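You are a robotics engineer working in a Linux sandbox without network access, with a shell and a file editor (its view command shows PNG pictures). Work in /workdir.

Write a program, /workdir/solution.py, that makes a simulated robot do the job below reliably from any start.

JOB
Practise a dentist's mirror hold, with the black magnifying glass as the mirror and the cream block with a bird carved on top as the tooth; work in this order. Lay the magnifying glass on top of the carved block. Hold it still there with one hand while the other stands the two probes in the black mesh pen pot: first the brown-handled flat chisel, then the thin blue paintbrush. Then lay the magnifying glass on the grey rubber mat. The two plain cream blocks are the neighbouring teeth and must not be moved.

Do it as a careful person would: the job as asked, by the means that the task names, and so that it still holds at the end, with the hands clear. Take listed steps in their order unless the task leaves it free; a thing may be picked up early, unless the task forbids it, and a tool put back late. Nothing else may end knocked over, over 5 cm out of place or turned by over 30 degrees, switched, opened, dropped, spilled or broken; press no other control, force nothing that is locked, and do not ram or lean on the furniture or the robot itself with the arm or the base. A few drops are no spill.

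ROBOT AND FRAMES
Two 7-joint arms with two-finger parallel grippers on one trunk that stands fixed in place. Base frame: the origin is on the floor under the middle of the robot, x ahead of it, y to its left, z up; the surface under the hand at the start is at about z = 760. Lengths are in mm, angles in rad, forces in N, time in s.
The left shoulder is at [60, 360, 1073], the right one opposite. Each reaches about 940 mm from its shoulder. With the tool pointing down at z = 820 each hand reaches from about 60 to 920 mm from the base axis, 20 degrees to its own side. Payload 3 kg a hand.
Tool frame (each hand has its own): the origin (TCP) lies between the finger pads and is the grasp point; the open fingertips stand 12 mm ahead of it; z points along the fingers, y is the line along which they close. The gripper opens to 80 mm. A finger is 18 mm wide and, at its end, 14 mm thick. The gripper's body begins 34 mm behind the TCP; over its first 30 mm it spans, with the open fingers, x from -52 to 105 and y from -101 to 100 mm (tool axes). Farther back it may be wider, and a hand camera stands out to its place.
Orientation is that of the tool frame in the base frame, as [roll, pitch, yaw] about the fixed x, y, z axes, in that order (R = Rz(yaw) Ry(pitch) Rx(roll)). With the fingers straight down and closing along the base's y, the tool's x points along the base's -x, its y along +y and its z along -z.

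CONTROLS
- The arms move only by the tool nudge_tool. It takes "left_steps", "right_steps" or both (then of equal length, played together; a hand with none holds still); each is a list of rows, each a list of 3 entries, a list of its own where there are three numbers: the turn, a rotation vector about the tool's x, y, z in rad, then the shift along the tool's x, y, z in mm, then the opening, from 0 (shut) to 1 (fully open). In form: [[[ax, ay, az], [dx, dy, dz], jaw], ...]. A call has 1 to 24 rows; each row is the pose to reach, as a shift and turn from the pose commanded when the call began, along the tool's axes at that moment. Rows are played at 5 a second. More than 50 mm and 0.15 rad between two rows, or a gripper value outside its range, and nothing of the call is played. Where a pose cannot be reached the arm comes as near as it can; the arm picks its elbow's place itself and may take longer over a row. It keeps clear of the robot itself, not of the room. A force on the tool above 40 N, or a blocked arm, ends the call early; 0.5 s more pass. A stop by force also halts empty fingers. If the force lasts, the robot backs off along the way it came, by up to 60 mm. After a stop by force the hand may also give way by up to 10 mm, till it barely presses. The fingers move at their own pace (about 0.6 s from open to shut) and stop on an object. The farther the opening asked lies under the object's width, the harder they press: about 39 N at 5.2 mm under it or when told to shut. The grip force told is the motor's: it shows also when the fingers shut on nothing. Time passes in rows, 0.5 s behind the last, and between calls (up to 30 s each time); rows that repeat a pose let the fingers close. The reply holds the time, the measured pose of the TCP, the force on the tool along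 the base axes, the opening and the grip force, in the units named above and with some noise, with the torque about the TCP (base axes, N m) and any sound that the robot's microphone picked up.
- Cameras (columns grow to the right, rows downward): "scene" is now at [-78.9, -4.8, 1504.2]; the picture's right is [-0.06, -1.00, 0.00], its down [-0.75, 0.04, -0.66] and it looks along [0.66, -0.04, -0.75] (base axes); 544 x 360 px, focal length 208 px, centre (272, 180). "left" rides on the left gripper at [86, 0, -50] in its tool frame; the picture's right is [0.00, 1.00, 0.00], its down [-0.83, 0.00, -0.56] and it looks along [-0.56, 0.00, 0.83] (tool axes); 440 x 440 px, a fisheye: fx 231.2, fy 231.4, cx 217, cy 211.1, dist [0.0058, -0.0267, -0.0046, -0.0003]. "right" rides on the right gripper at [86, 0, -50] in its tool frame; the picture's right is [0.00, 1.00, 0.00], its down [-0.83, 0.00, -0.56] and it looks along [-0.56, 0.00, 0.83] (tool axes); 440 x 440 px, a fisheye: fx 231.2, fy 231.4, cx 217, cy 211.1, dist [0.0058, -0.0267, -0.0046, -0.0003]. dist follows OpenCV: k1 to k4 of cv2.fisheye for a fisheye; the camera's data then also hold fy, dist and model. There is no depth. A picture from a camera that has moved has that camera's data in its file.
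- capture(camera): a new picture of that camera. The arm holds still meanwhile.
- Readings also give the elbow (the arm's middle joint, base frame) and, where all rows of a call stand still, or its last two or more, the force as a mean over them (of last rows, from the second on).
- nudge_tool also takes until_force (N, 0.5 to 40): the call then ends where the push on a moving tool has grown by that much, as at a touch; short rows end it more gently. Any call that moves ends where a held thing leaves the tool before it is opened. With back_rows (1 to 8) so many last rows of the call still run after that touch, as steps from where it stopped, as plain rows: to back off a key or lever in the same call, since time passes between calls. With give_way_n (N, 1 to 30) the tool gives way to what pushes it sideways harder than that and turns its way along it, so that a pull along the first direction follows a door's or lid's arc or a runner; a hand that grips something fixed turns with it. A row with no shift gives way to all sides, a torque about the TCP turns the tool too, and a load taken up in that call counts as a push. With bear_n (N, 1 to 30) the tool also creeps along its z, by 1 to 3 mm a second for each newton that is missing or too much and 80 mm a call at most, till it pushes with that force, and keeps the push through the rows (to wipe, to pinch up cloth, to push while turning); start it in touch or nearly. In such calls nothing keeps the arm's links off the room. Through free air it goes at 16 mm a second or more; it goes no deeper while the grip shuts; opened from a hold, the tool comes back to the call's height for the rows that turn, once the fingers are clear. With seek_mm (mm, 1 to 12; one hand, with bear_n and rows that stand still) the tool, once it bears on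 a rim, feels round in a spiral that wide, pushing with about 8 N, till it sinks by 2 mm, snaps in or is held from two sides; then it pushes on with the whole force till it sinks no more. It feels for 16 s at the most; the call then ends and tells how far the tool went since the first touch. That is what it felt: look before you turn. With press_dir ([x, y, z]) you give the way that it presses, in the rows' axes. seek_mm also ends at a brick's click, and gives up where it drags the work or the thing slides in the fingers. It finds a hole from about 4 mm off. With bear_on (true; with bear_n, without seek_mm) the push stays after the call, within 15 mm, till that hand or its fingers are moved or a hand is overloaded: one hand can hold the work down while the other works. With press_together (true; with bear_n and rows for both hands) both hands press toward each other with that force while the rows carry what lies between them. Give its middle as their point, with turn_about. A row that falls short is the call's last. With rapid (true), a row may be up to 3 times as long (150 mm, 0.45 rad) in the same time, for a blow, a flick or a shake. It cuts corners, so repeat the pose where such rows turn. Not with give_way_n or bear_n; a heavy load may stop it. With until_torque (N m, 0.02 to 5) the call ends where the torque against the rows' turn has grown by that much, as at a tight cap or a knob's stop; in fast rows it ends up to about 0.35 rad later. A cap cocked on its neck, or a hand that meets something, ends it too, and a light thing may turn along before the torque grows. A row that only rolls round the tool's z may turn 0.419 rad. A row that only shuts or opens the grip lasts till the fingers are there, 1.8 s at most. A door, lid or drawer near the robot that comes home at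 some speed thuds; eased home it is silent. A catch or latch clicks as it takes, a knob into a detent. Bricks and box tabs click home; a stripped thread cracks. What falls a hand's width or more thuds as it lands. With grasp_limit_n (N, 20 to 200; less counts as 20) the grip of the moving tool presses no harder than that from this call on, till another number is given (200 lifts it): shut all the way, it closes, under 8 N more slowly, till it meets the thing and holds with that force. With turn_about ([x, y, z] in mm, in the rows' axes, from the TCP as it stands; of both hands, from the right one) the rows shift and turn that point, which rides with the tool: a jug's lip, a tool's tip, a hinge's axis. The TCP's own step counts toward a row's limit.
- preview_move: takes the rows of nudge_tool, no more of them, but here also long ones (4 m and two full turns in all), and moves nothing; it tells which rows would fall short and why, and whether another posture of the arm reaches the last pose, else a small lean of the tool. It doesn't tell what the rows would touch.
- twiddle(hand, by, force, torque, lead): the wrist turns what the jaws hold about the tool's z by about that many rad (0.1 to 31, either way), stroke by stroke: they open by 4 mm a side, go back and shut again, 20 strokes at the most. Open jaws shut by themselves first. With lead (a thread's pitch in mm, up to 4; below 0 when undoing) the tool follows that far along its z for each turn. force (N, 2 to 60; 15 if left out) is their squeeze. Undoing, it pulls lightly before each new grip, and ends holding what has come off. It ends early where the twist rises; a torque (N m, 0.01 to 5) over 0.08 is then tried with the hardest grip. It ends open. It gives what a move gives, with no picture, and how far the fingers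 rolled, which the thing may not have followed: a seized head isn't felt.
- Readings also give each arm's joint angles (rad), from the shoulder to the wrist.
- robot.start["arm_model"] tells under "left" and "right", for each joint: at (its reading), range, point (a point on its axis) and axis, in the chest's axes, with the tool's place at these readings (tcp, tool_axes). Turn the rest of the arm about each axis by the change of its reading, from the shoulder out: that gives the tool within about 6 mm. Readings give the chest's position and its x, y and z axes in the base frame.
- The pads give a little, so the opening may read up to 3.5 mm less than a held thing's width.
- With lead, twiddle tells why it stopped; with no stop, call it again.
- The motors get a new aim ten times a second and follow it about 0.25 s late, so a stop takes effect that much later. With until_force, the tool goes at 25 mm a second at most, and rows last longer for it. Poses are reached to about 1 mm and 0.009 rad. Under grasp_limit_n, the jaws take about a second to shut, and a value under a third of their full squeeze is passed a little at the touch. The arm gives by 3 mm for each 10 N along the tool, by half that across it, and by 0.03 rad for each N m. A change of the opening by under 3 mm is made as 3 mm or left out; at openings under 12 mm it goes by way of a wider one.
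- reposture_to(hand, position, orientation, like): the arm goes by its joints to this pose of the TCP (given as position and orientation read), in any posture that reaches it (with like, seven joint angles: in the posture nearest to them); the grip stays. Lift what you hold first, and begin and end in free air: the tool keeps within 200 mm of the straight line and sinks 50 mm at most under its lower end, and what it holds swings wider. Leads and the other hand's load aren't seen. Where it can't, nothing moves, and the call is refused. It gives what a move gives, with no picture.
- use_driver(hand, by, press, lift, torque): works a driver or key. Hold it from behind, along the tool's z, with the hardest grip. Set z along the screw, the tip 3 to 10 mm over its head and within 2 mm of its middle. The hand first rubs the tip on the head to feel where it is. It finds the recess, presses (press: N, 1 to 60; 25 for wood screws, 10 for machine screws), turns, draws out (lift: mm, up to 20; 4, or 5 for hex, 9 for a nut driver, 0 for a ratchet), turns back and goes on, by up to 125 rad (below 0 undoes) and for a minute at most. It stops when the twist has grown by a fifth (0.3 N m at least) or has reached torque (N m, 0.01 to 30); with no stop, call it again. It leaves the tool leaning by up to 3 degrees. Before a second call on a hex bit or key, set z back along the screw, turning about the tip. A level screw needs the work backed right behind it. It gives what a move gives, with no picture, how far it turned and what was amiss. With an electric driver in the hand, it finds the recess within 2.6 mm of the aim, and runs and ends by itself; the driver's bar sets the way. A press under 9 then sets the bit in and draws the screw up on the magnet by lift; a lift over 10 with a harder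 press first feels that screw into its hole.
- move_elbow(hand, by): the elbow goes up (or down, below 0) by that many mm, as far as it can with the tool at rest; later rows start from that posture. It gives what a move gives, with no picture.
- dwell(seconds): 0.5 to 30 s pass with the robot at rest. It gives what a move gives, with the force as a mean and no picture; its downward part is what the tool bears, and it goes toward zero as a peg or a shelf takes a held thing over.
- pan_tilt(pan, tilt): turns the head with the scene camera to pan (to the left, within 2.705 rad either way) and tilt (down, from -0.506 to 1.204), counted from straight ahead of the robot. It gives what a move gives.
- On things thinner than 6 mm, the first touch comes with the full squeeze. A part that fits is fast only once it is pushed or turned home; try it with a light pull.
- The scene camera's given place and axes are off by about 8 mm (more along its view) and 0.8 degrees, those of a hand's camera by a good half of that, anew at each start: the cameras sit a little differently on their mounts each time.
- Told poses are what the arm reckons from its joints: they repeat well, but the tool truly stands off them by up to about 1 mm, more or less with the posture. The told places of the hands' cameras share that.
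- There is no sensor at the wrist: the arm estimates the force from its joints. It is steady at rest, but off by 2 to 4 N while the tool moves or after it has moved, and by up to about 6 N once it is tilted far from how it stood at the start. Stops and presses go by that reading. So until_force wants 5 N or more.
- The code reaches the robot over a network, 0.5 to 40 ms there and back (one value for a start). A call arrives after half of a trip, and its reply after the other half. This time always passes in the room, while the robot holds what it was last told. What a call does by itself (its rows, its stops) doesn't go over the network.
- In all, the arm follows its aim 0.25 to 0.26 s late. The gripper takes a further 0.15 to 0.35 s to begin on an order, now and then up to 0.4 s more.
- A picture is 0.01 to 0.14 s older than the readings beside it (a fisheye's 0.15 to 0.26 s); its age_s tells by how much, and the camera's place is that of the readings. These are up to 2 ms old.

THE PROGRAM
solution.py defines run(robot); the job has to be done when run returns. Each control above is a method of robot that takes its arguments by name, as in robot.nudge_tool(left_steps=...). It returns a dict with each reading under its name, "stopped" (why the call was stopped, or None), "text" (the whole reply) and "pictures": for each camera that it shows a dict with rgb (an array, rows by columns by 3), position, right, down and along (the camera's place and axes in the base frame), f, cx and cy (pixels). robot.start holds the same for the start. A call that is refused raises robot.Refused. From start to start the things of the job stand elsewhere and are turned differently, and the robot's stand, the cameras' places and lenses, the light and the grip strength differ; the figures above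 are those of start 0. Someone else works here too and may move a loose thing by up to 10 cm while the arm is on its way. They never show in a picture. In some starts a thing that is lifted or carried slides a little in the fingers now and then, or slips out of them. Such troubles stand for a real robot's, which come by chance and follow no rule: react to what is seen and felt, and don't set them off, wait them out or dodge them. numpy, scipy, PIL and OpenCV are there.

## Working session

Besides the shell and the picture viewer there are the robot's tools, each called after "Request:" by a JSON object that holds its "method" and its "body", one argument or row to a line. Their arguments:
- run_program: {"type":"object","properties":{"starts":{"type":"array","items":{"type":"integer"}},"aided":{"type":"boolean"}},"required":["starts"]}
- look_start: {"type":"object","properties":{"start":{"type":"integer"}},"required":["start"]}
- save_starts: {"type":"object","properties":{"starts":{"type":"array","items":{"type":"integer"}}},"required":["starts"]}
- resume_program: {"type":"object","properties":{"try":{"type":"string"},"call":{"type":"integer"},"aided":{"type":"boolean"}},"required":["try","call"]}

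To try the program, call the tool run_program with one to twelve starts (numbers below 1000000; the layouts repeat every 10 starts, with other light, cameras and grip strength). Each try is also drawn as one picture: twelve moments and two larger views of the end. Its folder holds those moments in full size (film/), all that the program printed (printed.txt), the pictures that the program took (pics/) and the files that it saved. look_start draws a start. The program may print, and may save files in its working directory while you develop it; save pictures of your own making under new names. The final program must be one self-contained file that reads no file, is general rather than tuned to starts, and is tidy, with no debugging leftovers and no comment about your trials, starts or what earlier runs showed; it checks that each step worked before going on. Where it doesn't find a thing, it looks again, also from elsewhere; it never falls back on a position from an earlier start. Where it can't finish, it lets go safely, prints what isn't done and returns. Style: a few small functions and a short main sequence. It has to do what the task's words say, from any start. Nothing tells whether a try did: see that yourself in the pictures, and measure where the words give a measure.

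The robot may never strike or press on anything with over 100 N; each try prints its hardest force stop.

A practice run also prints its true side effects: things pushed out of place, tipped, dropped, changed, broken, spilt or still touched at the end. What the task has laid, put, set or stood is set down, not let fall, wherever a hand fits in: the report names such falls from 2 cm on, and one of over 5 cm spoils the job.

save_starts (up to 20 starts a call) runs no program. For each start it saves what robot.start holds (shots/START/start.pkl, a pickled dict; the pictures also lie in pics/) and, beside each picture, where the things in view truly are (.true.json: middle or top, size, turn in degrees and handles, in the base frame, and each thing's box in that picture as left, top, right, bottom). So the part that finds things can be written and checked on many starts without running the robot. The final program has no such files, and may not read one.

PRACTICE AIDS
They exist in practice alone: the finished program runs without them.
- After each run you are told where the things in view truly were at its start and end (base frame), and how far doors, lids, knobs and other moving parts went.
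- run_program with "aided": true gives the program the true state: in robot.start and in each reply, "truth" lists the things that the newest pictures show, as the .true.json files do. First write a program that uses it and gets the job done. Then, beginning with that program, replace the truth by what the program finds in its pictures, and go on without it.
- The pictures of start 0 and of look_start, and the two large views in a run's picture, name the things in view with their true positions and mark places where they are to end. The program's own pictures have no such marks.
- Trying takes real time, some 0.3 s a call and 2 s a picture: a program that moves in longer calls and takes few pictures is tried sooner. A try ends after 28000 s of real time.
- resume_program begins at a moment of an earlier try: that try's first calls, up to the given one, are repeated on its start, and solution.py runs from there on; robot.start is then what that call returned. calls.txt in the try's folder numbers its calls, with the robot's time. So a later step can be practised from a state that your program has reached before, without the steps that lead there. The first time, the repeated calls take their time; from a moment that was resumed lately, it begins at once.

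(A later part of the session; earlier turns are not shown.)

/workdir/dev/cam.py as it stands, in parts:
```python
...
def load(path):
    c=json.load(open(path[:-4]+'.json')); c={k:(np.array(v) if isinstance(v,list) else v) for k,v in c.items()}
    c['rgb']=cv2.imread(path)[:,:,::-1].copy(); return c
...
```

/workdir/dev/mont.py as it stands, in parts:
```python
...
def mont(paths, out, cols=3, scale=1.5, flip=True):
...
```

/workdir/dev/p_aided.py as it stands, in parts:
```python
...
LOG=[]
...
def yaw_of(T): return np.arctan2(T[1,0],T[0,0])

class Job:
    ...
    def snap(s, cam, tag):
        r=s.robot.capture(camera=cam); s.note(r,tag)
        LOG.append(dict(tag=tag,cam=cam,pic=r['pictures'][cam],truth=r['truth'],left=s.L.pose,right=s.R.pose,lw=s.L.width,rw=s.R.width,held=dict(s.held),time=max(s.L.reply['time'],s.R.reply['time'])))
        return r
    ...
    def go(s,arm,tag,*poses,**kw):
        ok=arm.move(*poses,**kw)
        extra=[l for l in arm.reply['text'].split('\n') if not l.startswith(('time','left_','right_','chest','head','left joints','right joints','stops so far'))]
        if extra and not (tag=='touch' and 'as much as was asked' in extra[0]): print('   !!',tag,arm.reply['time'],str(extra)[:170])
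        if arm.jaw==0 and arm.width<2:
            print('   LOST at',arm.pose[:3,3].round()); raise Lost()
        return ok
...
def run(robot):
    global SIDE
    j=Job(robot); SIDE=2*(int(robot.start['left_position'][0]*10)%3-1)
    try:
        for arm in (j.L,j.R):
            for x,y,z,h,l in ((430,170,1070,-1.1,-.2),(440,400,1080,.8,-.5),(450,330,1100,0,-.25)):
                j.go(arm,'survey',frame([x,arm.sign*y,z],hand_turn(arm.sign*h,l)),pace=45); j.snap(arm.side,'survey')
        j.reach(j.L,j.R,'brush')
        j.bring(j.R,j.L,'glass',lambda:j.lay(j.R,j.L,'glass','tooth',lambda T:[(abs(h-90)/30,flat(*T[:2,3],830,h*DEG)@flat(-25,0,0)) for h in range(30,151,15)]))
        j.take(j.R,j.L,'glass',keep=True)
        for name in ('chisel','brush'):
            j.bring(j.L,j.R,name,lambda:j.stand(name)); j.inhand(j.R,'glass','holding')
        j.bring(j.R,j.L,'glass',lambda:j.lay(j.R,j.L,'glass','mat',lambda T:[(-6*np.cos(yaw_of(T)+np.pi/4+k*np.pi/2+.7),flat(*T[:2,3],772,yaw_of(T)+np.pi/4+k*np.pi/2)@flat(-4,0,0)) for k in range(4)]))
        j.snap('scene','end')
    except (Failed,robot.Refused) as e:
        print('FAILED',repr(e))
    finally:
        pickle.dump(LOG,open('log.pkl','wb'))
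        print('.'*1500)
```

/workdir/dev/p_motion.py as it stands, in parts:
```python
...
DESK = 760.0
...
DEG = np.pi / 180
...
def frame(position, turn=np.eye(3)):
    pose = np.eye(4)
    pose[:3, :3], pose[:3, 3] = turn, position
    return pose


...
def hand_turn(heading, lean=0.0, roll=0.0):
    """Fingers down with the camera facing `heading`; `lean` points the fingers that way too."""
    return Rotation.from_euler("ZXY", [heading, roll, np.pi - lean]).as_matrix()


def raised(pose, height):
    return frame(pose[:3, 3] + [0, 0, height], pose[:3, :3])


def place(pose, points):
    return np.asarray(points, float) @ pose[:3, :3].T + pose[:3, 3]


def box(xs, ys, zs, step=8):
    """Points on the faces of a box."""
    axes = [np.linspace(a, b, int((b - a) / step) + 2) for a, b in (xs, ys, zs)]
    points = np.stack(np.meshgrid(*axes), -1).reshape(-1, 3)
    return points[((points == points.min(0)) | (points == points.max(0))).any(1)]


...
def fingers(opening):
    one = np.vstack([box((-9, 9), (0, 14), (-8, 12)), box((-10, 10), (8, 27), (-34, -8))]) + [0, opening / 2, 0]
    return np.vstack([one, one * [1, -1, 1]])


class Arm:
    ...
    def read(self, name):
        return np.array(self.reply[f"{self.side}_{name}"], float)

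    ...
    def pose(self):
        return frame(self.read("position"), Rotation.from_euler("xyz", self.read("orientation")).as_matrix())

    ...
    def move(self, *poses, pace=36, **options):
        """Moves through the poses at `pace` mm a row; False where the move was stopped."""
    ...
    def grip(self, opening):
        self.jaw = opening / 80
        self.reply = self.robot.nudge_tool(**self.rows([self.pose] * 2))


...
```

Request:
{"method": "run_program", "body": {
  "starts": [4,5,6,7,8,9],
  "aided": true
}}

```text
start 4: the program ran to its end; ended at 28 s after 24 calls; force stops 0; side effects: magnifier is still touched; picture: runs/008_start4/film.png
truly, at the start (base frame, mm): magnifying glass middle [420.0, -435.0, 769.0], turned 112.0 degrees; carved bird block middle [570.0, -79.0, 791.0], turned -112.0 degrees; flat chisel middle [609.0, 71.0, 771.0], turned -25.0 degrees; pen pot middle [333.0, 322.0, 809.0], turned 128.0 degrees; art brush middle [465.0, 34.0, 765.0], turned -79.0 degrees; rubber carving mat middle [617.0, -302.0, 761.0], turned 103.0 degrees; plain basswood block middle [644.0, 204.0, 791.0], turned 135.0 degrees; plain basswood block middle [745.0, -141.0, 791.0], turned -102.0 degrees; amplifier power switch middle [729.0, -439.0, 823.0], turned to -22.0 degrees (shut -22.0, open 22.0); source knob middle [732.0, -489.0, 822.0], turned to 0.0 degrees (shut 0.0, open 70.0); volume knob middle [735.0, -545.0, 822.0], turned to 0.0 degrees (shut 0.0, open 270.0); amplifier middle [750.0, -500.0, 787.0], turned -90.0 degrees; speaker plug middle [777.0, -552.0, 826.0], turned -90.0 degrees; eraser middle [780.0, -330.0, 766.0], turned -70.0 degrees
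truly, at the end (base frame, mm): magnifying glass middle [424.0, -446.0, 899.0], turned 113.0 degrees; carved bird block middle [570.0, -79.0, 791.0], turned -112.0 degrees; flat chisel middle [609.0, 71.0, 771.0], turned -25.0 degrees; pen pot middle [333.0, 322.0, 809.0], turned 128.0 degrees; art brush middle [465.0, 34.0, 765.0], turned -79.0 degrees; rubber carving mat middle [617.0, -302.0, 761.0], turned 103.0 degrees; plain basswood block middle [644.0, 204.0, 791.0], turned 135.0 degrees; plain basswood block middle [745.0, -141.0, 791.0], turned -102.0 degrees; amplifier power switch middle [729.0, -439.0, 823.0], turned to -22.0 degrees (shut -22.0, open 22.0); source knob middle [732.0, -489.0, 822.0], turned to 0.0 degrees (shut 0.0, open 70.0); volume knob middle [735.0, -545.0, 822.0], turned to 0.0 degrees (shut 0.0, open 270.0); amplifier middle [750.0, -500.0, 787.0], turned -90.0 degrees; sanding block middle [615.0, 385.0, 775.0], turned -10.0 degrees; speaker plug middle [777.0, -552.0, 826.0], turned -90.0 degrees; eraser middle [780.0, -330.0, 766.0], turned -70.0 degrees; wide gouge middle [590.0, 555.0, 776.0], turned -88.0 degrees
truly, parts that move: amplifier power switch turns from -22 (shut) to 22 (open) degrees: -22 at the start, -22 to -22 on the way, -22 at the end; source knob turns from 0 (shut) to 70 (open) degrees: 0 at the start, 0 to 0 on the way, 0 at the end; volume knob turns from 0 (shut) to 270 (open) degrees: 0 at the start, 0 to 0 on the way, 0 at the end; top desk drawer unit drawer slides from 0 (shut) to 455 (open) mm: 0 at the start, 0 to 0 on the way, 0 at the end
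  choose: total 0.84 gap 30 strain 0.00 0.00 room 259 q [-0.31  0.28  0.05  2.66  0.4   0.33 -2.6 ] dq 0.47
 take glass (-28, 1, 10, 0)
   gripped glass t=26.0 w=20.5 dev [0. 0. 0.]  c [420.0, -435.0, 769.0] yaw 112.0 tilt 0
   lifted glass t=28.3 w=20.5 dev [16.   1.1 22.5] SLID c [424.0, -446.0, 899.0] yaw 113.0 tilt 45
FAILED Failed('no clear pose is within reach')
............................................................................................................................................................................................................................................................................................................................................................................................................................................................................................................................................................................................................................................................................................................................................................................................................................................................................................................................................................................................................................................................................................................................................................................................................................................................................................................................................................................................................................................................................................................................................................

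start 5: the program ran to its end; ended at 145 s after 133 calls; force stops 0; side effects: magnifier is still touched; picture: runs/008_start5/film.png
truly, at the start (base frame, mm): magnifying glass middle [427.0, -354.0, 769.0], turned -117.0 degrees; carved bird block middle [531.0, -91.0, 791.0], turned -103.0 degrees; flat chisel middle [609.0, 71.0, 771.0], turned -25.0 degrees; pen pot middle [428.0, 444.0, 809.0], turned -79.0 degrees; art brush middle [374.0, 70.0, 765.0], turned 79.0 degrees; rubber carving mat middle [630.0, -285.0, 761.0], turned -87.0 degrees; plain basswood block middle [683.0, 190.0, 791.0], turned -47.0 degrees; plain basswood block middle [730.0, -125.0, 791.0], turned -172.0 degrees; source knob middle [732.0, -489.0, 822.0], turned to 0.0 degrees (shut 0.0, open 70.0); eraser middle [780.0, -330.0, 766.0], turned -70.0 degrees; sanding block middle [615.0, 385.0, 775.0], turned -10.0 degrees
truly, at the end (base frame, mm): magnifying glass middle [531.0, -127.0, 895.0], turned 90.0 degrees; carved bird block middle [531.0, -91.0, 791.0], turned -103.0 degrees; flat chisel middle [424.0, 444.0, 828.0], turned 21.0 degrees; pen pot middle [428.0, 444.0, 809.0], turned -79.0 degrees; art brush middle [411.0, 418.0, 859.0], turned -150.0 degrees; rubber carving mat middle [630.0, -285.0, 761.0], turned -87.0 degrees; plain basswood block middle [683.0, 190.0, 791.0], turned -47.0 degrees; plain basswood block middle [730.0, -125.0, 791.0], turned -172.0 degrees; wide gouge middle [590.0, 555.0, 776.0], turned -88.0 degrees; sanding block middle [615.0, 385.0, 775.0], turned -10.0 degrees; narrow gouge middle [632.0, 555.0, 776.0], turned -92.0 degrees; tool tray middle [635.0, 555.0, 771.0], turned -90.0 degrees; eraser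 middle [780.0, -330.0, 766.0], turned -70.0 degrees; pencil middle [836.0, -220.0, 764.0], turned -87.0 degrees; pencil middle [865.0, -220.0, 764.0], turned -92.0 degrees; pencil middle [894.0, -221.0, 764.0], turned -97.0 degrees
truly, parts that move: source knob turns from 0 (shut) to 70 (open) degrees: 0 at the start, 0 to 0 on the way, 0 at the end; amplifier power switch turns from -22 (shut) to 22 (open) degrees: -22 at the start, -22 to -22 on the way, -22 at the end; volume knob turns from 0 (shut) to 270 (open) degrees: 0 at the start, 0 to 0 on the way, 0 at the end; top desk drawer unit drawer slides from 0 (shut) to 455 (open) mm: 0 at the start, 0 to 0 on the way, 0 at the end; alt key slides from 0 (shut) to 3 (open) mm: -0 at the start, -0 to -0 on the way, -0 at the end; function key slides from 0 (shut) to 3 (open) mm: -0 at the start, -0 to -0 on the way, -0 at the end; control key slides from 0 (shut) to 3 (open) mm: -0 at the start, -0 to -0 on the way, -0 at the end; space bar slides from 0 (shut) to 3 (open) mm: -0 at the start, -0 to -0 on the way, -0 at the end
7 w=6.6 dev [ 2.1 -0.8  0.7]  c [428.0, 437.0, 931.0] yaw -158.0 tilt 78
   touch at [ 0.2 -0.   4.4]
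   floor brush t=132.1 w=6.6 dev [ 1.6 -1.   1. ]  c [428.0, 437.0, 875.0] yaw -158.0 tilt 78
   ** moved chisel back brush [409.0, 439.0, 837.0] 12.0 -> [424.0, 444.0, 828.0] 21.0 57 [759.0, 897.0] L [485. 457. 963.] R [ 530. -156.  839.]
   ** moved brush back brush [428.0, 437.0, 875.0] -158.0 -> [411.0, 418.0, 859.0] -150.0 63 [763.0, 955.0] L [485. 457. 963.] R [ 530. -156.  839.]
   back brush t=135.7 w=79.5 dev [0. 0. 0.]  c [411.0, 418.0, 859.0] yaw -150.0 tilt 63
   left brush t=137.1 w=79.5 dev [0. 0. 0.]  c [411.0, 418.0, 859.0] yaw -150.0 tilt 63
   check brush t=143.6 w=79.5 dev [ 0. -0.  0.]  c [411.0, 418.0, 859.0] yaw -150.0 tilt 63
   holding glass t=53.0 w=22.4 dev [ 0.9 -0.  -0.3]  c [531.0, -116.0, 829.0] yaw 90.0 tilt 1
   lifted glass t=144.8 w=22.1 dev [20.9  0.1 22.5] SLID c [531.0, -127.0, 895.0] yaw 90.0 tilt 38
FAILED Failed('no clear pose is within reach')
............................................................................................................................................................................................................................................................................................................................................................................................................................................................................................................................................................................................................................................................................................................................................................................................................................................................................................................................................................................................................................................................................................................................................................................................................................................................................................................................................................................................................................................................................................................................................................

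start 6: the program ran to its end; ended at 29 s after 24 calls; force stops 0; side effects: magnifier is still touched; picture: runs/008_start6/film.png
truly, at the start (base frame, mm): magnifying glass middle [274.0, -140.0, 769.0], turned 123.0 degrees; carved bird block middle [465.0, -59.0, 791.0], turned -145.0 degrees; flat chisel middle [509.0, 71.0, 771.0], turned -25.0 degrees; pen pot middle [359.0, 316.0, 809.0], turned 73.0 degrees; art brush middle [362.0, 131.0, 765.0], turned -80.0 degrees; rubber carving mat middle [530.0, -285.0, 761.0], turned -87.0 degrees; plain basswood block middle [680.0, 50.0, 791.0], turned -90.0 degrees; plain basswood block middle [639.0, -133.0, 791.0], turned 49.0 degrees; space bar middle [779.0, 262.0, 776.0], slid to -0.0 (shut 0.0, open 3.0); alt key middle [740.0, 322.0, 776.0], slid to -0.0 (shut 0.0, open 3.0); function key middle [727.0, 342.0, 776.0], slid to -0.0 (shut 0.0, open 3.0); letter c key middle [773.0, 306.0, 778.0], slid to -0.0 (shut 0.0, open 3.0); letter v key middle [783.0, 290.0, 778.0], slid to -0.0 (shut 0.0, open 3.0); letter x key middle [763.0, 322.0, 778.0], slid to -0.0 (shut 0.0, open 3.0); letter b key middle [793.0, 274.0, 778.0], slid to -0.0 (shut 0.0, open 3.0); letter z key middle [752.0, 338.0, 778.0], slid to -0.0 (shut 0.0, open 3.0)
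truly, at the end (base frame, mm): magnifying glass middle [286.0, -142.0, 903.0], turned 135.0 degrees; carved bird block middle [465.0, -59.0, 791.0], turned -145.0 degrees; flat chisel middle [509.0, 71.0, 771.0], turned -25.0 degrees; pen pot middle [359.0, 316.0, 809.0], turned 73.0 degrees; art brush middle [362.0, 131.0, 765.0], turned -80.0 degrees; rubber carving mat middle [530.0, -285.0, 761.0], turned -87.0 degrees; plain basswood block middle [680.0, 50.0, 791.0], turned -90.0 degrees; plain basswood block middle [639.0, -133.0, 791.0], turned 49.0 degrees; sanding block middle [515.0, 385.0, 775.0], turned -10.0 degrees; wide gouge middle [490.0, 555.0, 776.0], turned -88.0 degrees; narrow gouge middle [532.0, 555.0, 776.0], turned -92.0 degrees; tool tray middle [535.0, 555.0, 771.0], turned -90.0 degrees; control key middle [715.0, 362.0, 776.0], slid to -0.0 (shut 0.0, open 3.0); function key middle [727.0, 342.0, 776.0], slid to -0.0 (shut 0.0, open 3.0); shift key middle [736.0, 364.0, 778.0], slid to -0.0 (shut 0.0, open 3.0); alt key middle [740.0, 322.0, 776.0], slid to -0.0 (shut 0.0, open 3.0)
truly, parts that move: space bar slides from 0 (shut) to 3 (open) mm: -0 at the start, -0 to -0 on the way, -0 at the end; alt key slides from 0 (shut) to 3 (open) mm: -0 at the start, -0 to -0 on the way, -0 at the end; function key slides from 0 (shut) to 3 (open) mm: -0 at the start, -0 to -0 on the way, -0 at the end; letter c key slides from 0 (shut) to 3 (open) mm: -0 at the start, -0 to -0 on the way, -0 at the end; letter v key slides from 0 (shut) to 3 (open) mm: -0 at the start, -0 to -0 on the way, -0 at the end; letter x key slides from 0 (shut) to 3 (open) mm: -0 at the start, -0 to -0 on the way, -0 at the end; letter b key slides from 0 (shut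) to 3 (open) mm: -0 at the start, -0 to -0 on the way, -0 at the end; letter z key slides from 0 (shut) to 3 (open) mm: -0 at the start, -0 to -0 on the way, -0 at the end
  choose: total 4.57 gap 30 strain 0.63 1.45 room 206 q [ 0.73  0.17 -0.01  2.83  1.16  0.38 -2.77] dq 0.64
 take glass (-28, 1, 20, 12)
   gripped glass t=27.3 w=20.1 dev [ 0.6 -0.2 -0.2]  c [270.0, -144.0, 769.0] yaw 134.0 tilt 1
   lifted glass t=29.1 w=20.1 dev [16.6 -0.1 16. ] SLID c [286.0, -142.0, 903.0] yaw 135.0 tilt 40
FAILED Failed('no clear pose is within reach')
............................................................................................................................................................................................................................................................................................................................................................................................................................................................................................................................................................................................................................................................................................................................................................................................................................................................................................................................................................................................................................................................................................................................................................................................................................................................................................................................................................................................................................................................................................................................................................

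start 7: the program ran to its end; ended at 33 s after 33 calls; force stops 0; side effects: magnifier is still touched; picture: runs/008_start7/film.png
truly, at the start (base frame, mm): magnifying glass middle [350.0, -445.0, 769.0], turned -72.0 degrees; carved bird block middle [526.0, -181.0, 791.0], turned -171.0 degrees; flat chisel middle [559.0, 71.0, 771.0], turned -25.0 degrees; pen pot middle [411.0, 263.0, 809.0], turned 100.0 degrees; art brush middle [383.0, 23.0, 765.0], turned -53.0 degrees; rubber carving mat middle [585.0, -321.0, 761.0], turned -178.0 degrees; plain basswood block middle [730.0, 50.0, 791.0], turned -90.0 degrees; plain basswood block middle [693.0, -122.0, 791.0], turned 112.0 degrees; source knob middle [682.0, -489.0, 822.0], turned to 0.0 degrees (shut 0.0, open 70.0); volume knob middle [685.0, -545.0, 822.0], turned to 0.0 degrees (shut 0.0, open 270.0); speaker plug middle [727.0, -553.0, 826.0], turned -90.0 degrees; amplifier middle [700.0, -500.0, 787.0], turned -90.0 degrees; eraser middle [730.0, -330.0, 766.0], turned -70.0 degrees
truly, at the end (base frame, mm): magnifying glass middle [390.0, -352.0, 888.0], turned -71.0 degrees; carved bird block middle [526.0, -181.0, 791.0], turned -171.0 degrees; flat chisel middle [559.0, 71.0, 771.0], turned -25.0 degrees; pen pot middle [411.0, 263.0, 809.0], turned 100.0 degrees; art brush middle [383.0, 23.0, 765.0], turned -53.0 degrees; rubber carving mat middle [585.0, -321.0, 761.0], turned -178.0 degrees; plain basswood block middle [730.0, 50.0, 791.0], turned -90.0 degrees; plain basswood block middle [693.0, -122.0, 791.0], turned 112.0 degrees; amplifier power switch middle [679.0, -439.0, 823.0], turned to -22.0 degrees (shut -22.0, open 22.0); source knob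 middle [682.0, -489.0, 822.0], turned to 0.0 degrees (shut 0.0, open 70.0); sanding block middle [565.0, 385.0, 775.0], turned -10.0 degrees; volume knob middle [685.0, -545.0, 822.0], turned to 0.0 degrees (shut 0.0, open 270.0); amplifier middle [700.0, -500.0, 787.0], turned -90.0 degrees; eraser middle [730.0, -330.0, 766.0], turned -70.0 degrees; wide gouge middle [540.0, 555.0, 776.0], turned -88.0 degrees; speaker plug middle [727.0, -553.0, 826.0], turned -90.0 degrees
truly, parts that move: source knob turns from 0 (shut) to 70 (open) degrees: 0 at the start, 0 to 0 on the way, 0 at the end; volume knob turns from 0 (shut) to 270 (open) degrees: 0 at the start, 0 to 0 on the way, 0 at the end; amplifier power switch turns from -22 (shut) to 22 (open) degrees: -22 at the start, -22 to -22 on the way, -22 at the end; top desk drawer unit drawer slides from 0 (shut) to 455 (open) mm: 0 at the start, 0 to 0 on the way, 0 at the end
  choose: total 4.30 gap 30 strain 0.34 0.22 room 236 q [-0.28  0.19 -0.03  2.79  0.76  0.6   0.23] dq 0.48
 take glass (-28, 1, -28, 0)
   ** moved glass low glass [350.0, -445.0, 769.0] -72.0 -> [377.0, -410.0, 769.0] -72.0 0 [760.0, 778.0] L [ 449.  330. 1100.] R [ 341. -418.  824.]
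  choose: total 3.88 gap 30 strain 0.12 0.28 room 236 q [-0.16  0.21 -0.02  2.75  0.84  0.6   0.28] dq 0.51
 take glass (-28, 1, -28, 0)
   ** moved glass hover glass [377.0, -410.0, 769.0] -72.0 -> [399.0, -383.0, 769.0] -74.0 0 [760.0, 778.0] L [ 449.  330. 1100.] R [ 375. -384.  930.]
  choose: total 3.52 gap 30 strain 0.12 0.53 room 227 q [ 0.02  0.22 -0.02  2.75  0.91  0.43  0.41] dq 0.55
 take glass (-28, 1, -20, 0)
   gripped glass t=31.3 w=20.9 dev [-0.  0.  0.]  c [399.0, -383.0, 769.0] yaw -74.0 tilt 0
   lifted glass t=32.9 w=20.8 dev [18.5  0.5 45.4] SLID c [390.0, -352.0, 888.0] yaw -71.0 tilt 77
FAILED Failed('no clear pose is within reach')
............................................................................................................................................................................................................................................................................................................................................................................................................................................................................................................................................................................................................................................................................................................................................................................................................................................................................................................................................................................................................................................................................................................................................................................................................................................................................................................................................................................................................................................................................................................................................................

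start 8: the program ran to its end; ended at 26 s after 24 calls; force stops 0; side effects: magnifier is still touched; picture: runs/008_start8/film.png
truly, at the start (base frame, mm): magnifying glass middle [378.0, -320.0, 769.0], turned -16.0 degrees; carved bird block middle [641.0, -78.0, 791.0], turned -174.0 degrees; flat chisel middle [609.0, 121.0, 771.0], turned -25.0 degrees; pen pot middle [414.0, 483.0, 809.0], turned -172.0 degrees; art brush middle [323.0, 183.0, 765.0], turned 106.0 degrees; rubber carving mat middle [623.0, -277.0, 761.0], turned -90.0 degrees; plain basswood block middle [780.0, 100.0, 791.0], turned -90.0 degrees; plain basswood block middle [761.0, -111.0, 791.0], turned 85.0 degrees; amplifier power switch middle [729.0, -389.0, 823.0], turned to -22.0 degrees (shut -22.0, open 22.0); source knob middle [732.0, -439.0, 822.0], turned to 0.0 degrees (shut 0.0, open 70.0); sanding block middle [615.0, 435.0, 775.0], turned -10.0 degrees; eraser middle [780.0, -280.0, 766.0], turned -70.0 degrees; volume knob middle [735.0, -495.0, 822.0], turned to 0.0 degrees (shut 0.0, open 270.0); amplifier middle [750.0, -450.0, 787.0], turned -90.0 degrees; speaker plug middle [777.0, -503.0, 826.0], turned -90.0 degrees; pencil middle [836.0, -171.0, 764.0], turned -87.0 degrees
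truly, at the end (base frame, mm): magnifying glass middle [370.0, -309.0, 887.0], turned -14.0 degrees; carved bird block middle [641.0, -78.0, 791.0], turned -174.0 degrees; flat chisel middle [609.0, 121.0, 771.0], turned -25.0 degrees; pen pot middle [414.0, 483.0, 809.0], turned -172.0 degrees; art brush middle [323.0, 183.0, 765.0], turned 106.0 degrees; rubber carving mat middle [623.0, -277.0, 761.0], turned -90.0 degrees; plain basswood block middle [780.0, 100.0, 791.0], turned -90.0 degrees; plain basswood block middle [761.0, -111.0, 791.0], turned 85.0 degrees; sanding block middle [615.0, 435.0, 775.0], turned -10.0 degrees; amplifier power switch middle [729.0, -389.0, 823.0], turned to -22.0 degrees (shut -22.0, open 22.0); source knob middle [732.0, -439.0, 822.0], turned to 0.0 degrees (shut 0.0, open 70.0); volume knob middle [735.0, -495.0, 822.0], turned to 0.0 degrees (shut 0.0, open 270.0); amplifier middle [750.0, -450.0, 787.0], turned -90.0 degrees; wide gouge middle [590.0, 605.0, 776.0], turned -88.0 degrees; eraser middle [780.0, -280.0, 766.0], turned -70.0 degrees
truly, parts that move: amplifier power switch turns from -22 (shut) to 22 (open) degrees: -22 at the start, -22 to -22 on the way, -22 at the end; source knob turns from 0 (shut) to 70 (open) degrees: 0 at the start, 0 to 0 on the way, 0 at the end; volume knob turns from 0 (shut) to 270 (open) degrees: 0 at the start, 0 to 0 on the way, 0 at the end; top desk drawer unit drawer slides from 0 (shut) to 455 (open) mm: 0 at the start, 0 to 0 on the way, 0 at the end
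  choose: total 3.48 gap 30 strain 0.40 0.12 room 234 q [ 0.16  0.18 -0.02  2.8   0.31  0.5   0.13] dq 0.51
 take glass (-28, 1, -20, 0)
   gripped glass t=24.7 w=20.9 dev [-0.9  0.3 -0.3]  c [379.0, -320.0, 769.0] yaw -16.0 tilt 0
   lifted glass t=26.3 w=21.1 dev [11.7  1.3 43.6] SLID c [370.0, -309.0, 887.0] yaw -14.0 tilt 68
FAILED Failed('no clear pose is within reach')
............................................................................................................................................................................................................................................................................................................................................................................................................................................................................................................................................................................................................................................................................................................................................................................................................................................................................................................................................................................................................................................................................................................................................................................................................................................................................................................................................................................................................................................................................................................................................................

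start 9: the program ran to its end; ended at 29 s after 24 calls; force stops 0; side effects: magnifier is still touched; picture: runs/008_start9/film.png
truly, at the start (base frame, mm): magnifying glass middle [359.0, -150.0, 769.0], turned 154.0 degrees; carved bird block middle [586.0, -150.0, 791.0], turned 165.0 degrees; flat chisel middle [559.0, 71.0, 771.0], turned -25.0 degrees; pen pot middle [329.0, 439.0, 809.0], turned 158.0 degrees; art brush middle [363.0, 56.0, 765.0], turned -117.0 degrees; rubber carving mat middle [554.0, -300.0, 761.0], turned 80.0 degrees; plain basswood block middle [730.0, 50.0, 791.0], turned -90.0 degrees; plain basswood block middle [710.0, -100.0, 791.0], turned -90.0 degrees; amplifier power switch middle [679.0, -439.0, 823.0], turned to -22.0 degrees (shut -22.0, open 22.0); eraser middle [730.0, -330.0, 766.0], turned -70.0 degrees; source knob middle [682.0, -489.0, 822.0], turned to 0.0 degrees (shut 0.0, open 70.0); pencil middle [786.0, -220.0, 764.0], turned -87.0 degrees; sanding block middle [565.0, 385.0, 775.0], turned -10.0 degrees; amplifier middle [700.0, -500.0, 787.0], turned -90.0 degrees; pencil middle [815.0, -220.0, 764.0], turned -92.0 degrees; volume knob middle [685.0, -545.0, 822.0], turned to 0.0 degrees (shut 0.0, open 270.0)
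truly, at the end (base frame, mm): magnifying glass middle [372.0, -157.0, 897.0], turned 154.0 degrees; carved bird block middle [586.0, -150.0, 791.0], turned 165.0 degrees; flat chisel middle [559.0, 71.0, 771.0], turned -25.0 degrees; pen pot middle [329.0, 439.0, 809.0], turned 158.0 degrees; art brush middle [363.0, 56.0, 765.0], turned -117.0 degrees; rubber carving mat middle [554.0, -300.0, 761.0], turned 80.0 degrees; plain basswood block middle [730.0, 50.0, 791.0], turned -90.0 degrees; plain basswood block middle [710.0, -100.0, 791.0], turned -90.0 degrees; wood chip middle [603.0, -33.0, 760.0], turned -90.0 degrees; sanding block middle [565.0, 385.0, 775.0], turned -10.0 degrees; wide gouge middle [540.0, 555.0, 776.0], turned -88.0 degrees; narrow gouge middle [582.0, 555.0, 776.0], turned -92.0 degrees; amplifier power switch middle [679.0, -439.0, 823.0], turned to -22.0 degrees (shut -22.0, open 22.0); eraser middle [730.0, -330.0, 766.0], turned -70.0 degrees; tool tray middle [585.0, 555.0, 771.0], turned -90.0 degrees; pencil middle [786.0, -220.0, 764.0], turned -87.0 degrees
truly, parts that move: amplifier power switch turns from -22 (shut) to 22 (open) degrees: -22 at the start, -22 to -22 on the way, -22 at the end; source knob turns from 0 (shut) to 70 (open) degrees: 0 at the start, 0 to 0 on the way, 0 at the end; volume knob turns from 0 (shut) to 270 (open) degrees: 0 at the start, 0 to 0 on the way, 0 at the end
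  choose: total 0.87 gap 30 strain 0.00 0.00 room 255 q [ 0.51  0.27  0.05  2.67  0.45  0.32 -2.56] dq 0.48
 take glass (-28, 1, 10, 0)
   gripped glass t=27.3 w=20.6 dev [0. 0. 0.]  c [359.0, -150.0, 769.0] yaw 154.0 tilt 0
   lifted glass t=28.9 w=20.6 dev [18.8 -0.4 23.9] SLID c [372.0, -157.0, 897.0] yaw 154.0 tilt 50
FAILED Failed('no clear pose is within reach')
............................................................................................................................................................................................................................................................................................................................................................................................................................................................................................................................................................................................................................................................................................................................................................................................................................................................................................................................................................................................................................................................................................................................................................................................................................................................................................................................................................................................................................................................................................................................................................
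```

```bash
cd /workdir && cat dev/p_motion.py dev/p_aided.py > solution.py; cat >> solution.py <<'E'

def run(robot):
    j=Job(robot); R=j.R; out=[]
    try:
        R.move(frame([400,-250,1120],hand_turn(0)),pace=45); j.snap('right','survey')
        first=True
        for a,h,lean in [(a,h,10) for a in (-50,-28,-10,2) for h in (0.3,1.5,3,4.5)]+[(a,1,l) for a in (-28,-10) for l in (0,20,-10,-20,-28)]:
            for t in range(3):
                T=j.things['glass']; turn=hand_turn(yaw_of(T),lean*DEG); p=place(T,[a,0,0]); p[2]=DESK+h-(fingers(50)@turn.T)[:,2].min(); G=frame(p,turn)
                R.jaw=50/80
                if first: R.move(raised(G,150)); first=False
                R.move(raised(G,35)); j.snap('right','low')
                if np.abs(j.things['glass']-T).max()<3: break
            R.move(raised(G,6),pace=12); R.move(G,pace=3); z=R.pose[2,3]; R.grip(0); w=R.width; G=R.pose
            R.move(raised(G,30),raised(G,50),pace=25); R.reply=robot.dwell(seconds=1.5)
            j.held['glass']=np.eye(4); j.snap('right','up'); e=j.extra['glass']
            out.append(f"a {a} h {h} lean {lean} tcp {z-DESK:.1f} w {w} {R.width} F {R.read('grasp_force')} tilt {e['tilt']} z {e['foot_top_z']}")
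            R.move(raised(G,6),pace=10); R.move(G,pace=3); R.grip(50); R.move(raised(G,35)); j.snap('right','after'); j.held={}
    finally:
        open('out.txt','w').write('\n'.join(out)); pickle.dump(LOG,open('log.pkl','wb')); print('.'*1500)
E
```

```text
(no output)
```

Request:
{"method": "run_program", "body": {
  "starts": [8],
  "aided": true
}}

```text
start 8: the program ran to its end; ended at 333 s after 341 calls; force stops 1, the hardest at 42 N; side effects: none; picture: runs/009_start8/film.png
truly, at the start (base frame, mm): magnifying glass middle [378.0, -320.0, 769.0], turned -16.0 degrees; carved bird block middle [641.0, -78.0, 791.0], turned -174.0 degrees; flat chisel middle [609.0, 121.0, 771.0], turned -25.0 degrees; pen pot middle [414.0, 483.0, 809.0], turned -172.0 degrees; art brush middle [323.0, 183.0, 765.0], turned 106.0 degrees; rubber carving mat middle [623.0, -277.0, 761.0], turned -90.0 degrees; plain basswood block middle [780.0, 100.0, 791.0], turned -90.0 degrees; plain basswood block middle [761.0, -111.0, 791.0], turned 85.0 degrees; amplifier power switch middle [729.0, -389.0, 823.0], turned to -22.0 degrees (shut -22.0, open 22.0); source knob middle [732.0, -439.0, 822.0], turned to 0.0 degrees (shut 0.0, open 70.0); sanding block middle [615.0, 435.0, 775.0], turned -10.0 degrees; eraser middle [780.0, -280.0, 766.0], turned -70.0 degrees; volume knob middle [735.0, -495.0, 822.0], turned to 0.0 degrees (shut 0.0, open 270.0); amplifier middle [750.0, -450.0, 787.0], turned -90.0 degrees; speaker plug middle [777.0, -503.0, 826.0], turned -90.0 degrees; pencil middle [836.0, -171.0, 764.0], turned -87.0 degrees
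truly, at the end (base frame, mm): magnifying glass middle [370.0, -317.0, 769.0], turned -16.0 degrees; carved bird block middle [641.0, -78.0, 791.0], turned -174.0 degrees; flat chisel middle [609.0, 121.0, 771.0], turned -25.0 degrees; pen pot middle [414.0, 483.0, 809.0], turned -172.0 degrees; art brush middle [323.0, 183.0, 765.0], turned 106.0 degrees; rubber carving mat middle [623.0, -277.0, 761.0], turned -90.0 degrees; plain basswood block middle [780.0, 100.0, 791.0], turned -90.0 degrees; plain basswood block middle [761.0, -111.0, 791.0], turned 85.0 degrees; amplifier power switch middle [729.0, -389.0, 823.0], turned to -22.0 degrees (shut -22.0, open 22.0); sanding block middle [615.0, 435.0, 775.0], turned -10.0 degrees; source knob middle [732.0, -439.0, 822.0], turned to 0.0 degrees (shut 0.0, open 70.0); amplifier middle [750.0, -450.0, 787.0], turned -90.0 degrees; volume knob middle [735.0, -495.0, 822.0], turned to 0.0 degrees (shut 0.0, open 270.0); eraser middle [780.0, -280.0, 766.0], turned -70.0 degrees
truly, parts that move: amplifier power switch turns from -22 (shut) to 22 (open) degrees: -22 at the start, -22 to -22 on the way, -22 at the end; source knob turns from 0 (shut) to 70 (open) degrees: 0 at the start, 0 to 0 on the way, 0 at the end; volume knob turns from 0 (shut) to 270 (open) degrees: 0 at the start, 0 to 0 on the way, 0 at the end; top desk drawer unit drawer slides from 0 (shut) to 455 (open) mm: 0 at the start, 0 to 0 on the way, 0 at the end
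............................................................................................................................................................................................................................................................................................................................................................................................................................................................................................................................................................................................................................................................................................................................................................................................................................................................................................................................................................................................................................................................................................................................................................................................................................................................................................................................................................................................................................................................................................................................................................
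```

```bash
cd /workdir && cat runs/009_start8/out.txt; python -c "
import sys,pickle,cv2,numpy as np
L=pickle.load(open('runs/009_start8/log.pkl','rb'))
U=[e for e in L if e['tag']=='up']; A=[e for e in L if e['tag']=='low']
ims=[e['pic']['rgb'][::-1,::-1,::-1][50:300,95:345] for e in (A[0],U[4],U[7],U[12])]
im=np.hstack(ims); im=(255*(im/255.)**.6).astype('uint8'); cv2.imwrite('v/a.png',cv2.resize(im,None,fx=1.8,fy=1.8,interpolation=cv2.INTER_CUBIC))"
```

```text
a -50 h 0.3 lean 10 tcp 165.3 w 0.0 0.0 F 23.5 tilt 0 z [760.0, 778.0]
a -50 h 1.5 lean 10 tcp 161.9 w 0.0 0.0 F 22.3 tilt 0 z [760.0, 778.0]
a -50 h 3 lean 10 tcp 163.8 w 0.0 0.0 F 24.3 tilt 0 z [760.0, 778.0]
a -50 h 4.5 lean 10 tcp 164.8 w 0.0 0.0 F 24.1 tilt 0 z [760.0, 778.0]
a -28 h 0.3 lean 10 tcp 14.1 w 20.6 20.6 F 31.0 tilt 0 z [809.0, 828.0]
a -28 h 1.5 lean 10 tcp 14.7 w 20.6 20.6 F 31.3 tilt 0 z [810.0, 828.0]
a -28 h 3 lean 10 tcp 16.7 w 20.6 20.6 F 31.1 tilt 0 z [810.0, 829.0]
a -28 h 4.5 lean 10 tcp 18.5 w 20.6 20.6 F 31.1 tilt 23 z [760.0, 850.0]
a -10 h 0.3 lean 10 tcp 14.3 w 17.2 17.2 F 30.4 tilt 0 z [809.0, 828.0]
a -10 h 1.5 lean 10 tcp 15.2 w 17.2 17.2 F 31.1 tilt 0 z [810.0, 828.0]
a -10 h 3 lean 10 tcp 15.9 w 17.0 17.0 F 30.7 tilt 0 z [810.0, 828.0]
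a -10 h 4.5 lean 10 tcp 18.6 w 17.2 17.2 F 31.6 tilt 0 z [810.0, 828.0]
a 2 h 0.3 lean 10 tcp 14.2 w 17.2 17.2 F 31.0 tilt 0 z [810.0, 829.0]
a 2 h 1.5 lean 10 tcp 15.6 w 17.2 17.2 F 31.0 tilt 0 z [810.0, 828.0]
a 2 h 3 lean 10 tcp 16.1 w 17.0 17.0 F 30.4 tilt 0 z [810.0, 829.0]
a 2 h 4.5 lean 10 tcp 17.4 w 17.0 17.0 F 31.4 tilt 0 z [810.0, 828.0]
a -28 h 1 lean 0 tcp 13.6 w 20.6 20.6 F 31.2 tilt 0 z [810.0, 829.0]
a -28 h 1 lean 20 tcp 15.6 w 20.2 20.2 F 31.1 tilt 0 z [809.0, 828.0]
a -28 h 1 lean -10 tcp 14.1 w 20.9 20.9 F 31.0 tilt 1 z [809.0, 829.0]
a -28 h 1 lean -20 tcp 15.2 w 20.7 20.7 F 31.2 tilt 22 z [759.0, 849.0]
a -28 h 1 lean -28 tcp 15.7 w 21.1 21.1 F 31.1 tilt 22 z [760.0, 848.0]
a -10 h 1 lean 0 tcp 13.6 w 17.3 17.3 F 31.0 tilt 0 z [809.0, 828.0]
a -10 h 1 lean 20 tcp 15.9 w 16.8 0.0 F 24.1 tilt 0 z [760.0, 778.0]
a -10 h 1 lean -10 tcp 14.7 w 17.5 17.5 F 31.2 tilt 0 z [810.0, 828.0]
a -10 h 1 lean -20 tcp 15.7 w 17.7 17.7 F 31.0 tilt 26 z [760.0, 859.0]
a -10 h 1 lean -28 tcp 15.7 w 17.5 17.7 F 30.6 tilt 26 z [760.0, 859.0]
```

View /workdir/v/a.png

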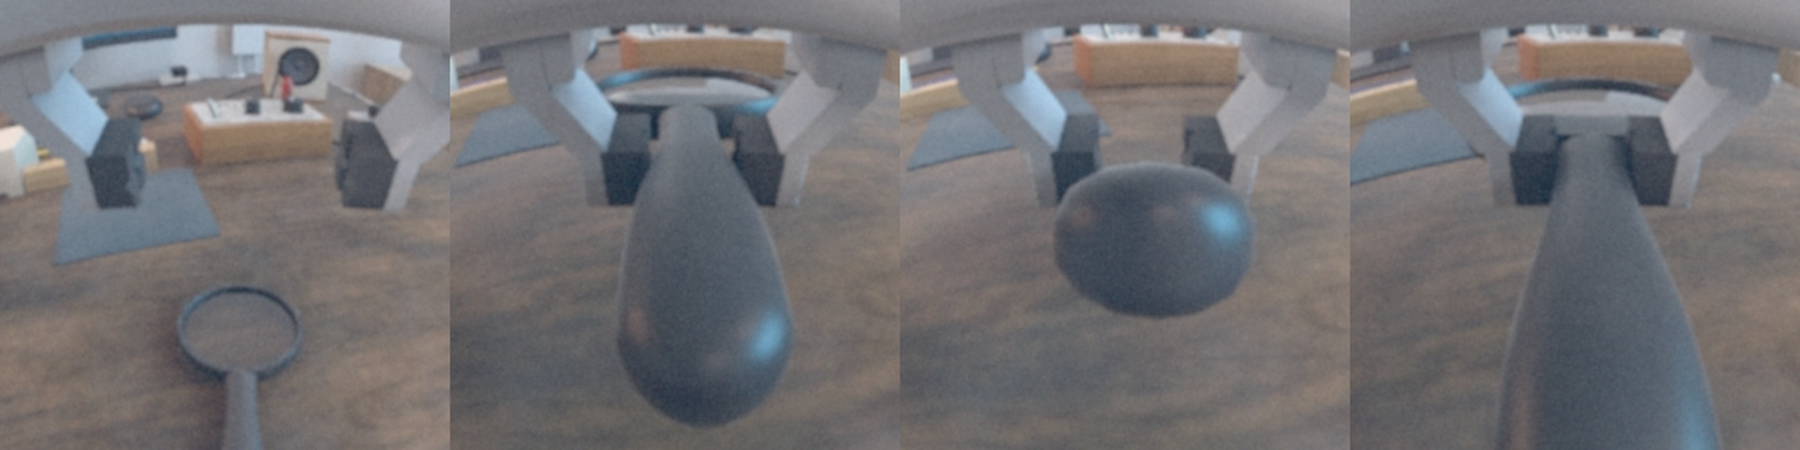

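```bash
cd /workdir && cat > dev/p_view.py <<'E'


class View:
    """One picture of a hand's camera, as log colours that can be looked up at points of the room."""

    def __init__(self, picture, mount, covered):
        self.lens = picture
        self.camera = frame(picture["position"], np.array([picture[k] for k in ("right", "down", "along")]).T) @ mount
        rgb = picture["rgb"]
        rows, columns = np.indices(rgb.shape[:2])
        hidden = np.uint8(np.hypot(columns - picture["cx"], rows - picture["cy"]) > 0.99 * picture["f"])
        for part in covered:
            pixels = self.pixels(part)
            cv2.fillConvexPoly(hidden, cv2.convexHull(pixels.round().astype(np.int32)), 1)
        self.colour = np.log(cv2.GaussianBlur(np.float32(rgb), (0, 0), 0.7) + 12)
        self.colour[cv2.dilate(hidden, np.ones((7, 7))) > 0] = np.nan

    def pixels(self, points):
        lens = self.lens
        ray = (points - self.camera[:3, 3]) @ self.camera[:3, :3]
        off = np.hypot(ray[..., :1], ray[..., 1:2]) + 1e-9
        angle = np.minimum(np.arctan2(off, ray[..., 2:]), 1.4)
        bent = angle * np.polyval([*lens["dist"][::-1], 1], angle ** 2)
        return np.float32(ray[..., :2] * bent / off * [lens["f"], lens["fy"]] + [lens["cx"], lens["cy"]])

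    def colours(self, points):
        """The colours at rows by columns of points; nan where the camera does not see them."""
        return cv2.remap(self.colour, self.pixels(points), None, cv2.INTER_LINEAR, borderValue=(np.nan,) * 3)


def level_grid(middle, reach, step, height):
    xs, ys = (np.arange(m - r, m + r, step) for m, r in zip(middle, reach))
    return np.stack(np.broadcast_arrays(xs[None], ys[:, None], height), -1)


def shifted(values):
    return frame(values[:3], Rotation.from_rotvec(values[3:] / 500).as_matrix())


def mount_error(views):
    """How a camera sits on its mount: the correction under which its views agree on the grain of the desk."""
    grid = level_grid(views[-1].camera[:2, 3] + [180, 0], (300, 380), 2, DESK)
    greys = [view.colours(grid).mean(2) for view in views]
    grains = [grey - cv2.GaussianBlur(grey, (0, 0), 4) for grey in greys]
    pairs = []
    for a, b in combinations(range(len(views)), 2):
        one, two = (np.uint8(np.clip(np.nan_to_num(grains[k]) * 600, -127, 127) + 128) for k in (a, b))
        both = cv2.erode(np.uint8(np.isfinite(grains[a] + grains[b])), np.ones((15, 15)))
        here = cv2.goodFeaturesToTrack(one, 500, 0.002, 9, mask=both, blockSize=11)
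        there, found, miss = cv2.calcOpticalFlowPyrLK(one, two, here, None, maxLevel=2)
        good = (found[:, 0] > 0) & (miss[:, 0] < np.median(miss))
        pairs.append([(views[k].camera, place(np.linalg.inv(views[k].camera), grid[0, 0] + 2 * np.c_[p[good, 0], np.zeros(good.sum())]))
                      for k, p in ((a, here), (b, there))])

    def on_desk(camera, rays):
        rays = rays @ camera[:3, :3].T
        return camera[:2, 3] + rays[:, :2] * (DESK - camera[2, 3]) / rays[:, 2:]

    def misses(values):
        gaps = [np.subtract(*(on_desk(camera @ shifted(values), rays) for camera, rays in pair)).ravel() for pair in pairs]
        return np.concatenate([*gaps, values / 10])

    values = np.zeros(6)
    for scale in (4, 1.5, 0.6):
        fit = least_squares(misses, values, loss="cauchy", f_scale=scale); values = fit.x
    print('mount', values.round(1), len(fit.fun), np.percentile(np.abs(misses(np.zeros(6))), 50).round(2), np.percentile(np.abs(fit.fun), [25,50,75]).round(2))
    return shifted(values)
E
cat > dev/lib.py <<'E'
import sys,pickle,re,time,glob,os
from itertools import combinations
from scipy.optimize import least_squares
for f in ('p_motion','p_view'): exec(open(f'/workdir/dev/{f}.py').read())
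def log(run): return pickle.load(open(f'/workdir/runs/{run}/log.pkl','rb'))
def covers(e):
    P=e[e['cam']]; w=e['lw' if e['cam']=='left' else 'rw']
    f=fingers(w); n=len(f)//2
    return [place(P,f[:n]),place(P,f[n:])]+[place(P,box((-23,23),(y,y+26),(-70,-34))) for y in range(-104,104,26)]
E
python - <<'E'
exec(open('/workdir/dev/lib.py').read())
ims=[]
for s in range(4,10):
    L=log(f'008_start{s}')
    for cam in ('left','right'):
        E=[e for e in L if e['tag']=='survey' and e['cam']==cam]
        t=time.time(); V=[View(e['pic'],np.eye(4),covers(e)) for e in E]; m=mount_error(V)
        if s==4:
            for e in E:
                v=View(e['pic'],m,covers(e)); im=e['pic']['rgb'][:,:,::-1].copy(); h=np.isnan(v.colour[...,0]); im[h,1]=im[h,1]//2+60; ims.append(im)
print(time.time()-t)
sys.path.insert(0,'dev'); from mont import mont; mont(ims,'v/a.png',3,1.2)
E
```

```text
mount [-3.7  3.5  4.1 -7.4 -4.8 20.6] 924 4.62 [0.12 0.26 0.51]
mount [ -3.2   3.5 -13.8  -0.9   2.1 -23.8] 908 4.57 [0.2  0.45 0.95]
mount [-7.4  2.6 -5.6 -4.1 -4.9 35.5] 936 1.09 [0.12 0.29 0.6 ]
mount [ -1.9  -1.1   3.   -3.1   2.9 -12.7] 886 3.52 [0.12 0.3  0.62]
mount [ -5.6  -0.  -10.2  -2.3  -2.    8.3] 964 5.67 [0.33 0.77 1.64]
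mount [-5.   2.8 -1.3 -4.   2.8  3.4] 990 4.23 [0.62 1.58 2.94]
mount [ -1.   -5.1  16.9   1.5   6.4 -21.1] 998 4.3 [0.32 1.   2.39]
mount [ 3.5  3.  -6.7  1.5 -1.5 -8.7] 902 1.63 [0.09 0.2  0.36]
mount [-1.4 -4.6  5.6 -1.6 -3.1 -7.8] 1014 3.81 [0.24 0.59 1.14]
mount [  2.8  10.4 -13.4  -3.1   0.1  -3.5] 960 5.77 [0.23 0.51 1.02]
mount [  4.    6.1 -12.7  -3.1  -5.1  11. ] 1004 2.22 [0.27 0.64 1.22]
mount [  7.6  -1.2   9.8  -1.9   2.8 -16.5] 990 2.92 [0.34 1.06 2.84]
0.07930397987365723
```

View /workdir/v/a.png

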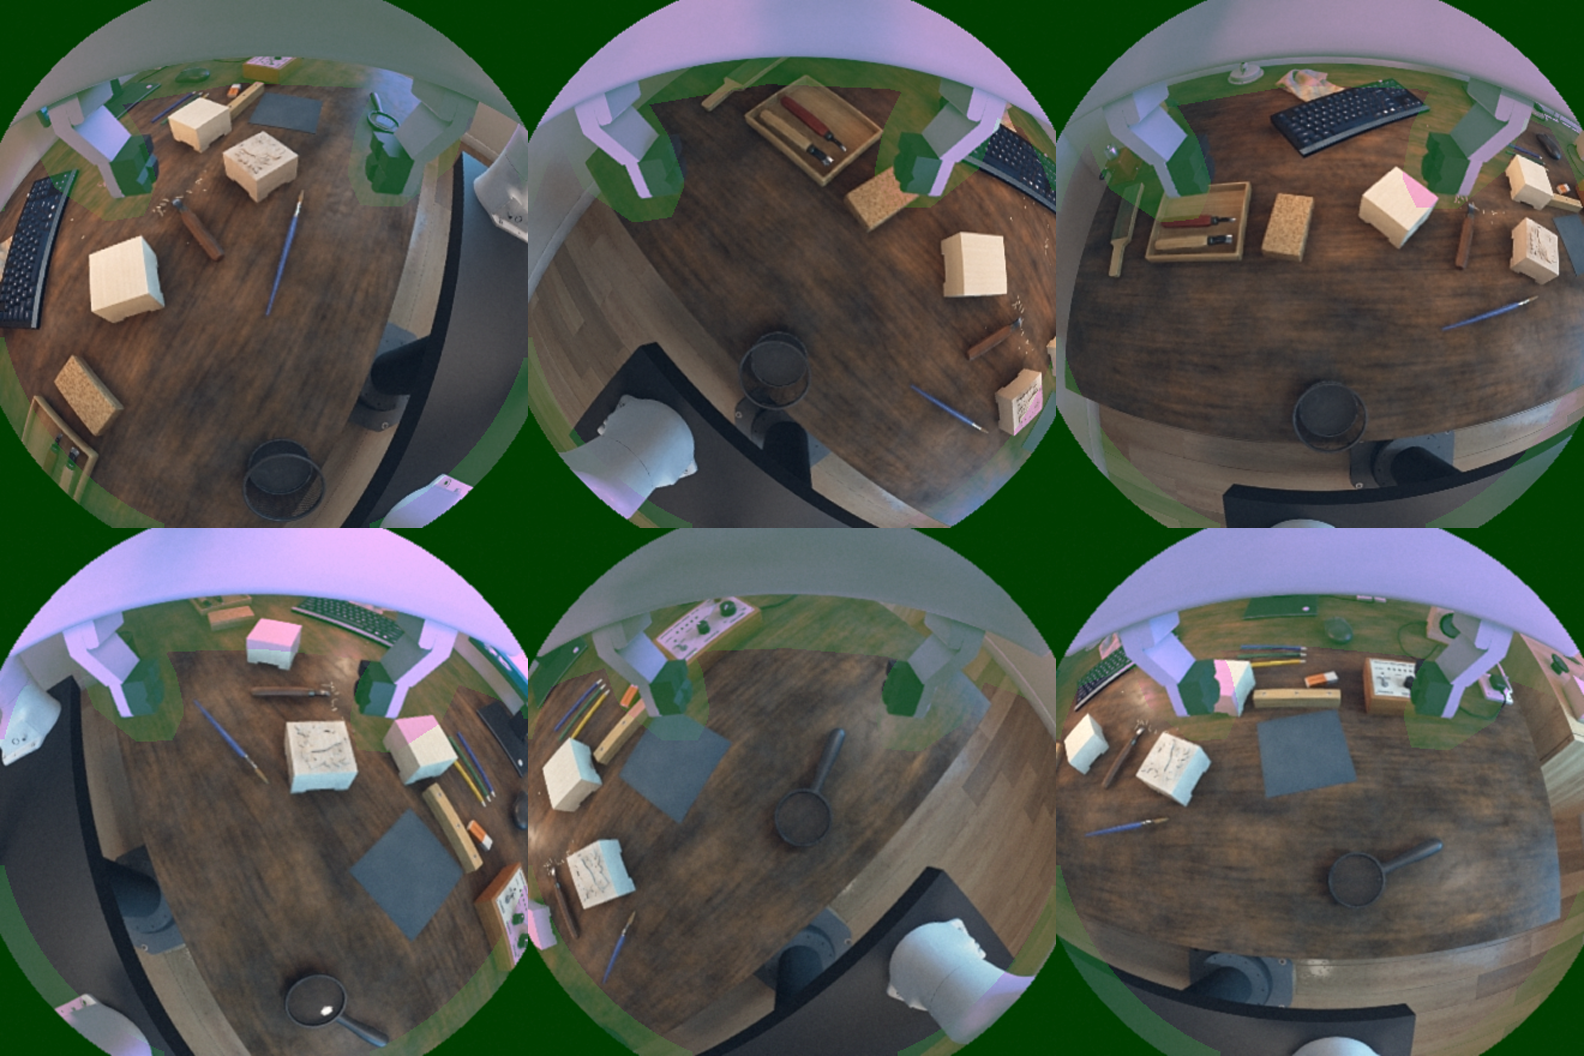

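```bash
cd /workdir && cat dev/p_motion.py dev/p_aided.py > solution.py; cat >> solution.py <<'E'

def run(robot):
    j=Job(robot)
    try:
        for arm in (j.L,j.R):
            for x,y,z,h,l in ((430,170,1070,-1.1,-.2),(440,400,1080,.8,-.5),(450,330,1100,0,-.25),(560,250,1000,0,-.7),(400,380,980,-1.4,0),(450,200,1000,1.2,-.3),(450,330,1100,0,-.25)):
                j.go(arm,'survey',frame([x,arm.sign*y,z],hand_turn(arm.sign*h,l)),pace=45); j.snap(arm.side,'early')
                arm.reply=robot.dwell(seconds=0.5); j.snap(arm.side,'survey')
    finally:
        pickle.dump(LOG,open('log.pkl','wb')); print('.'*1500)
E
```

```text
(no output)
```

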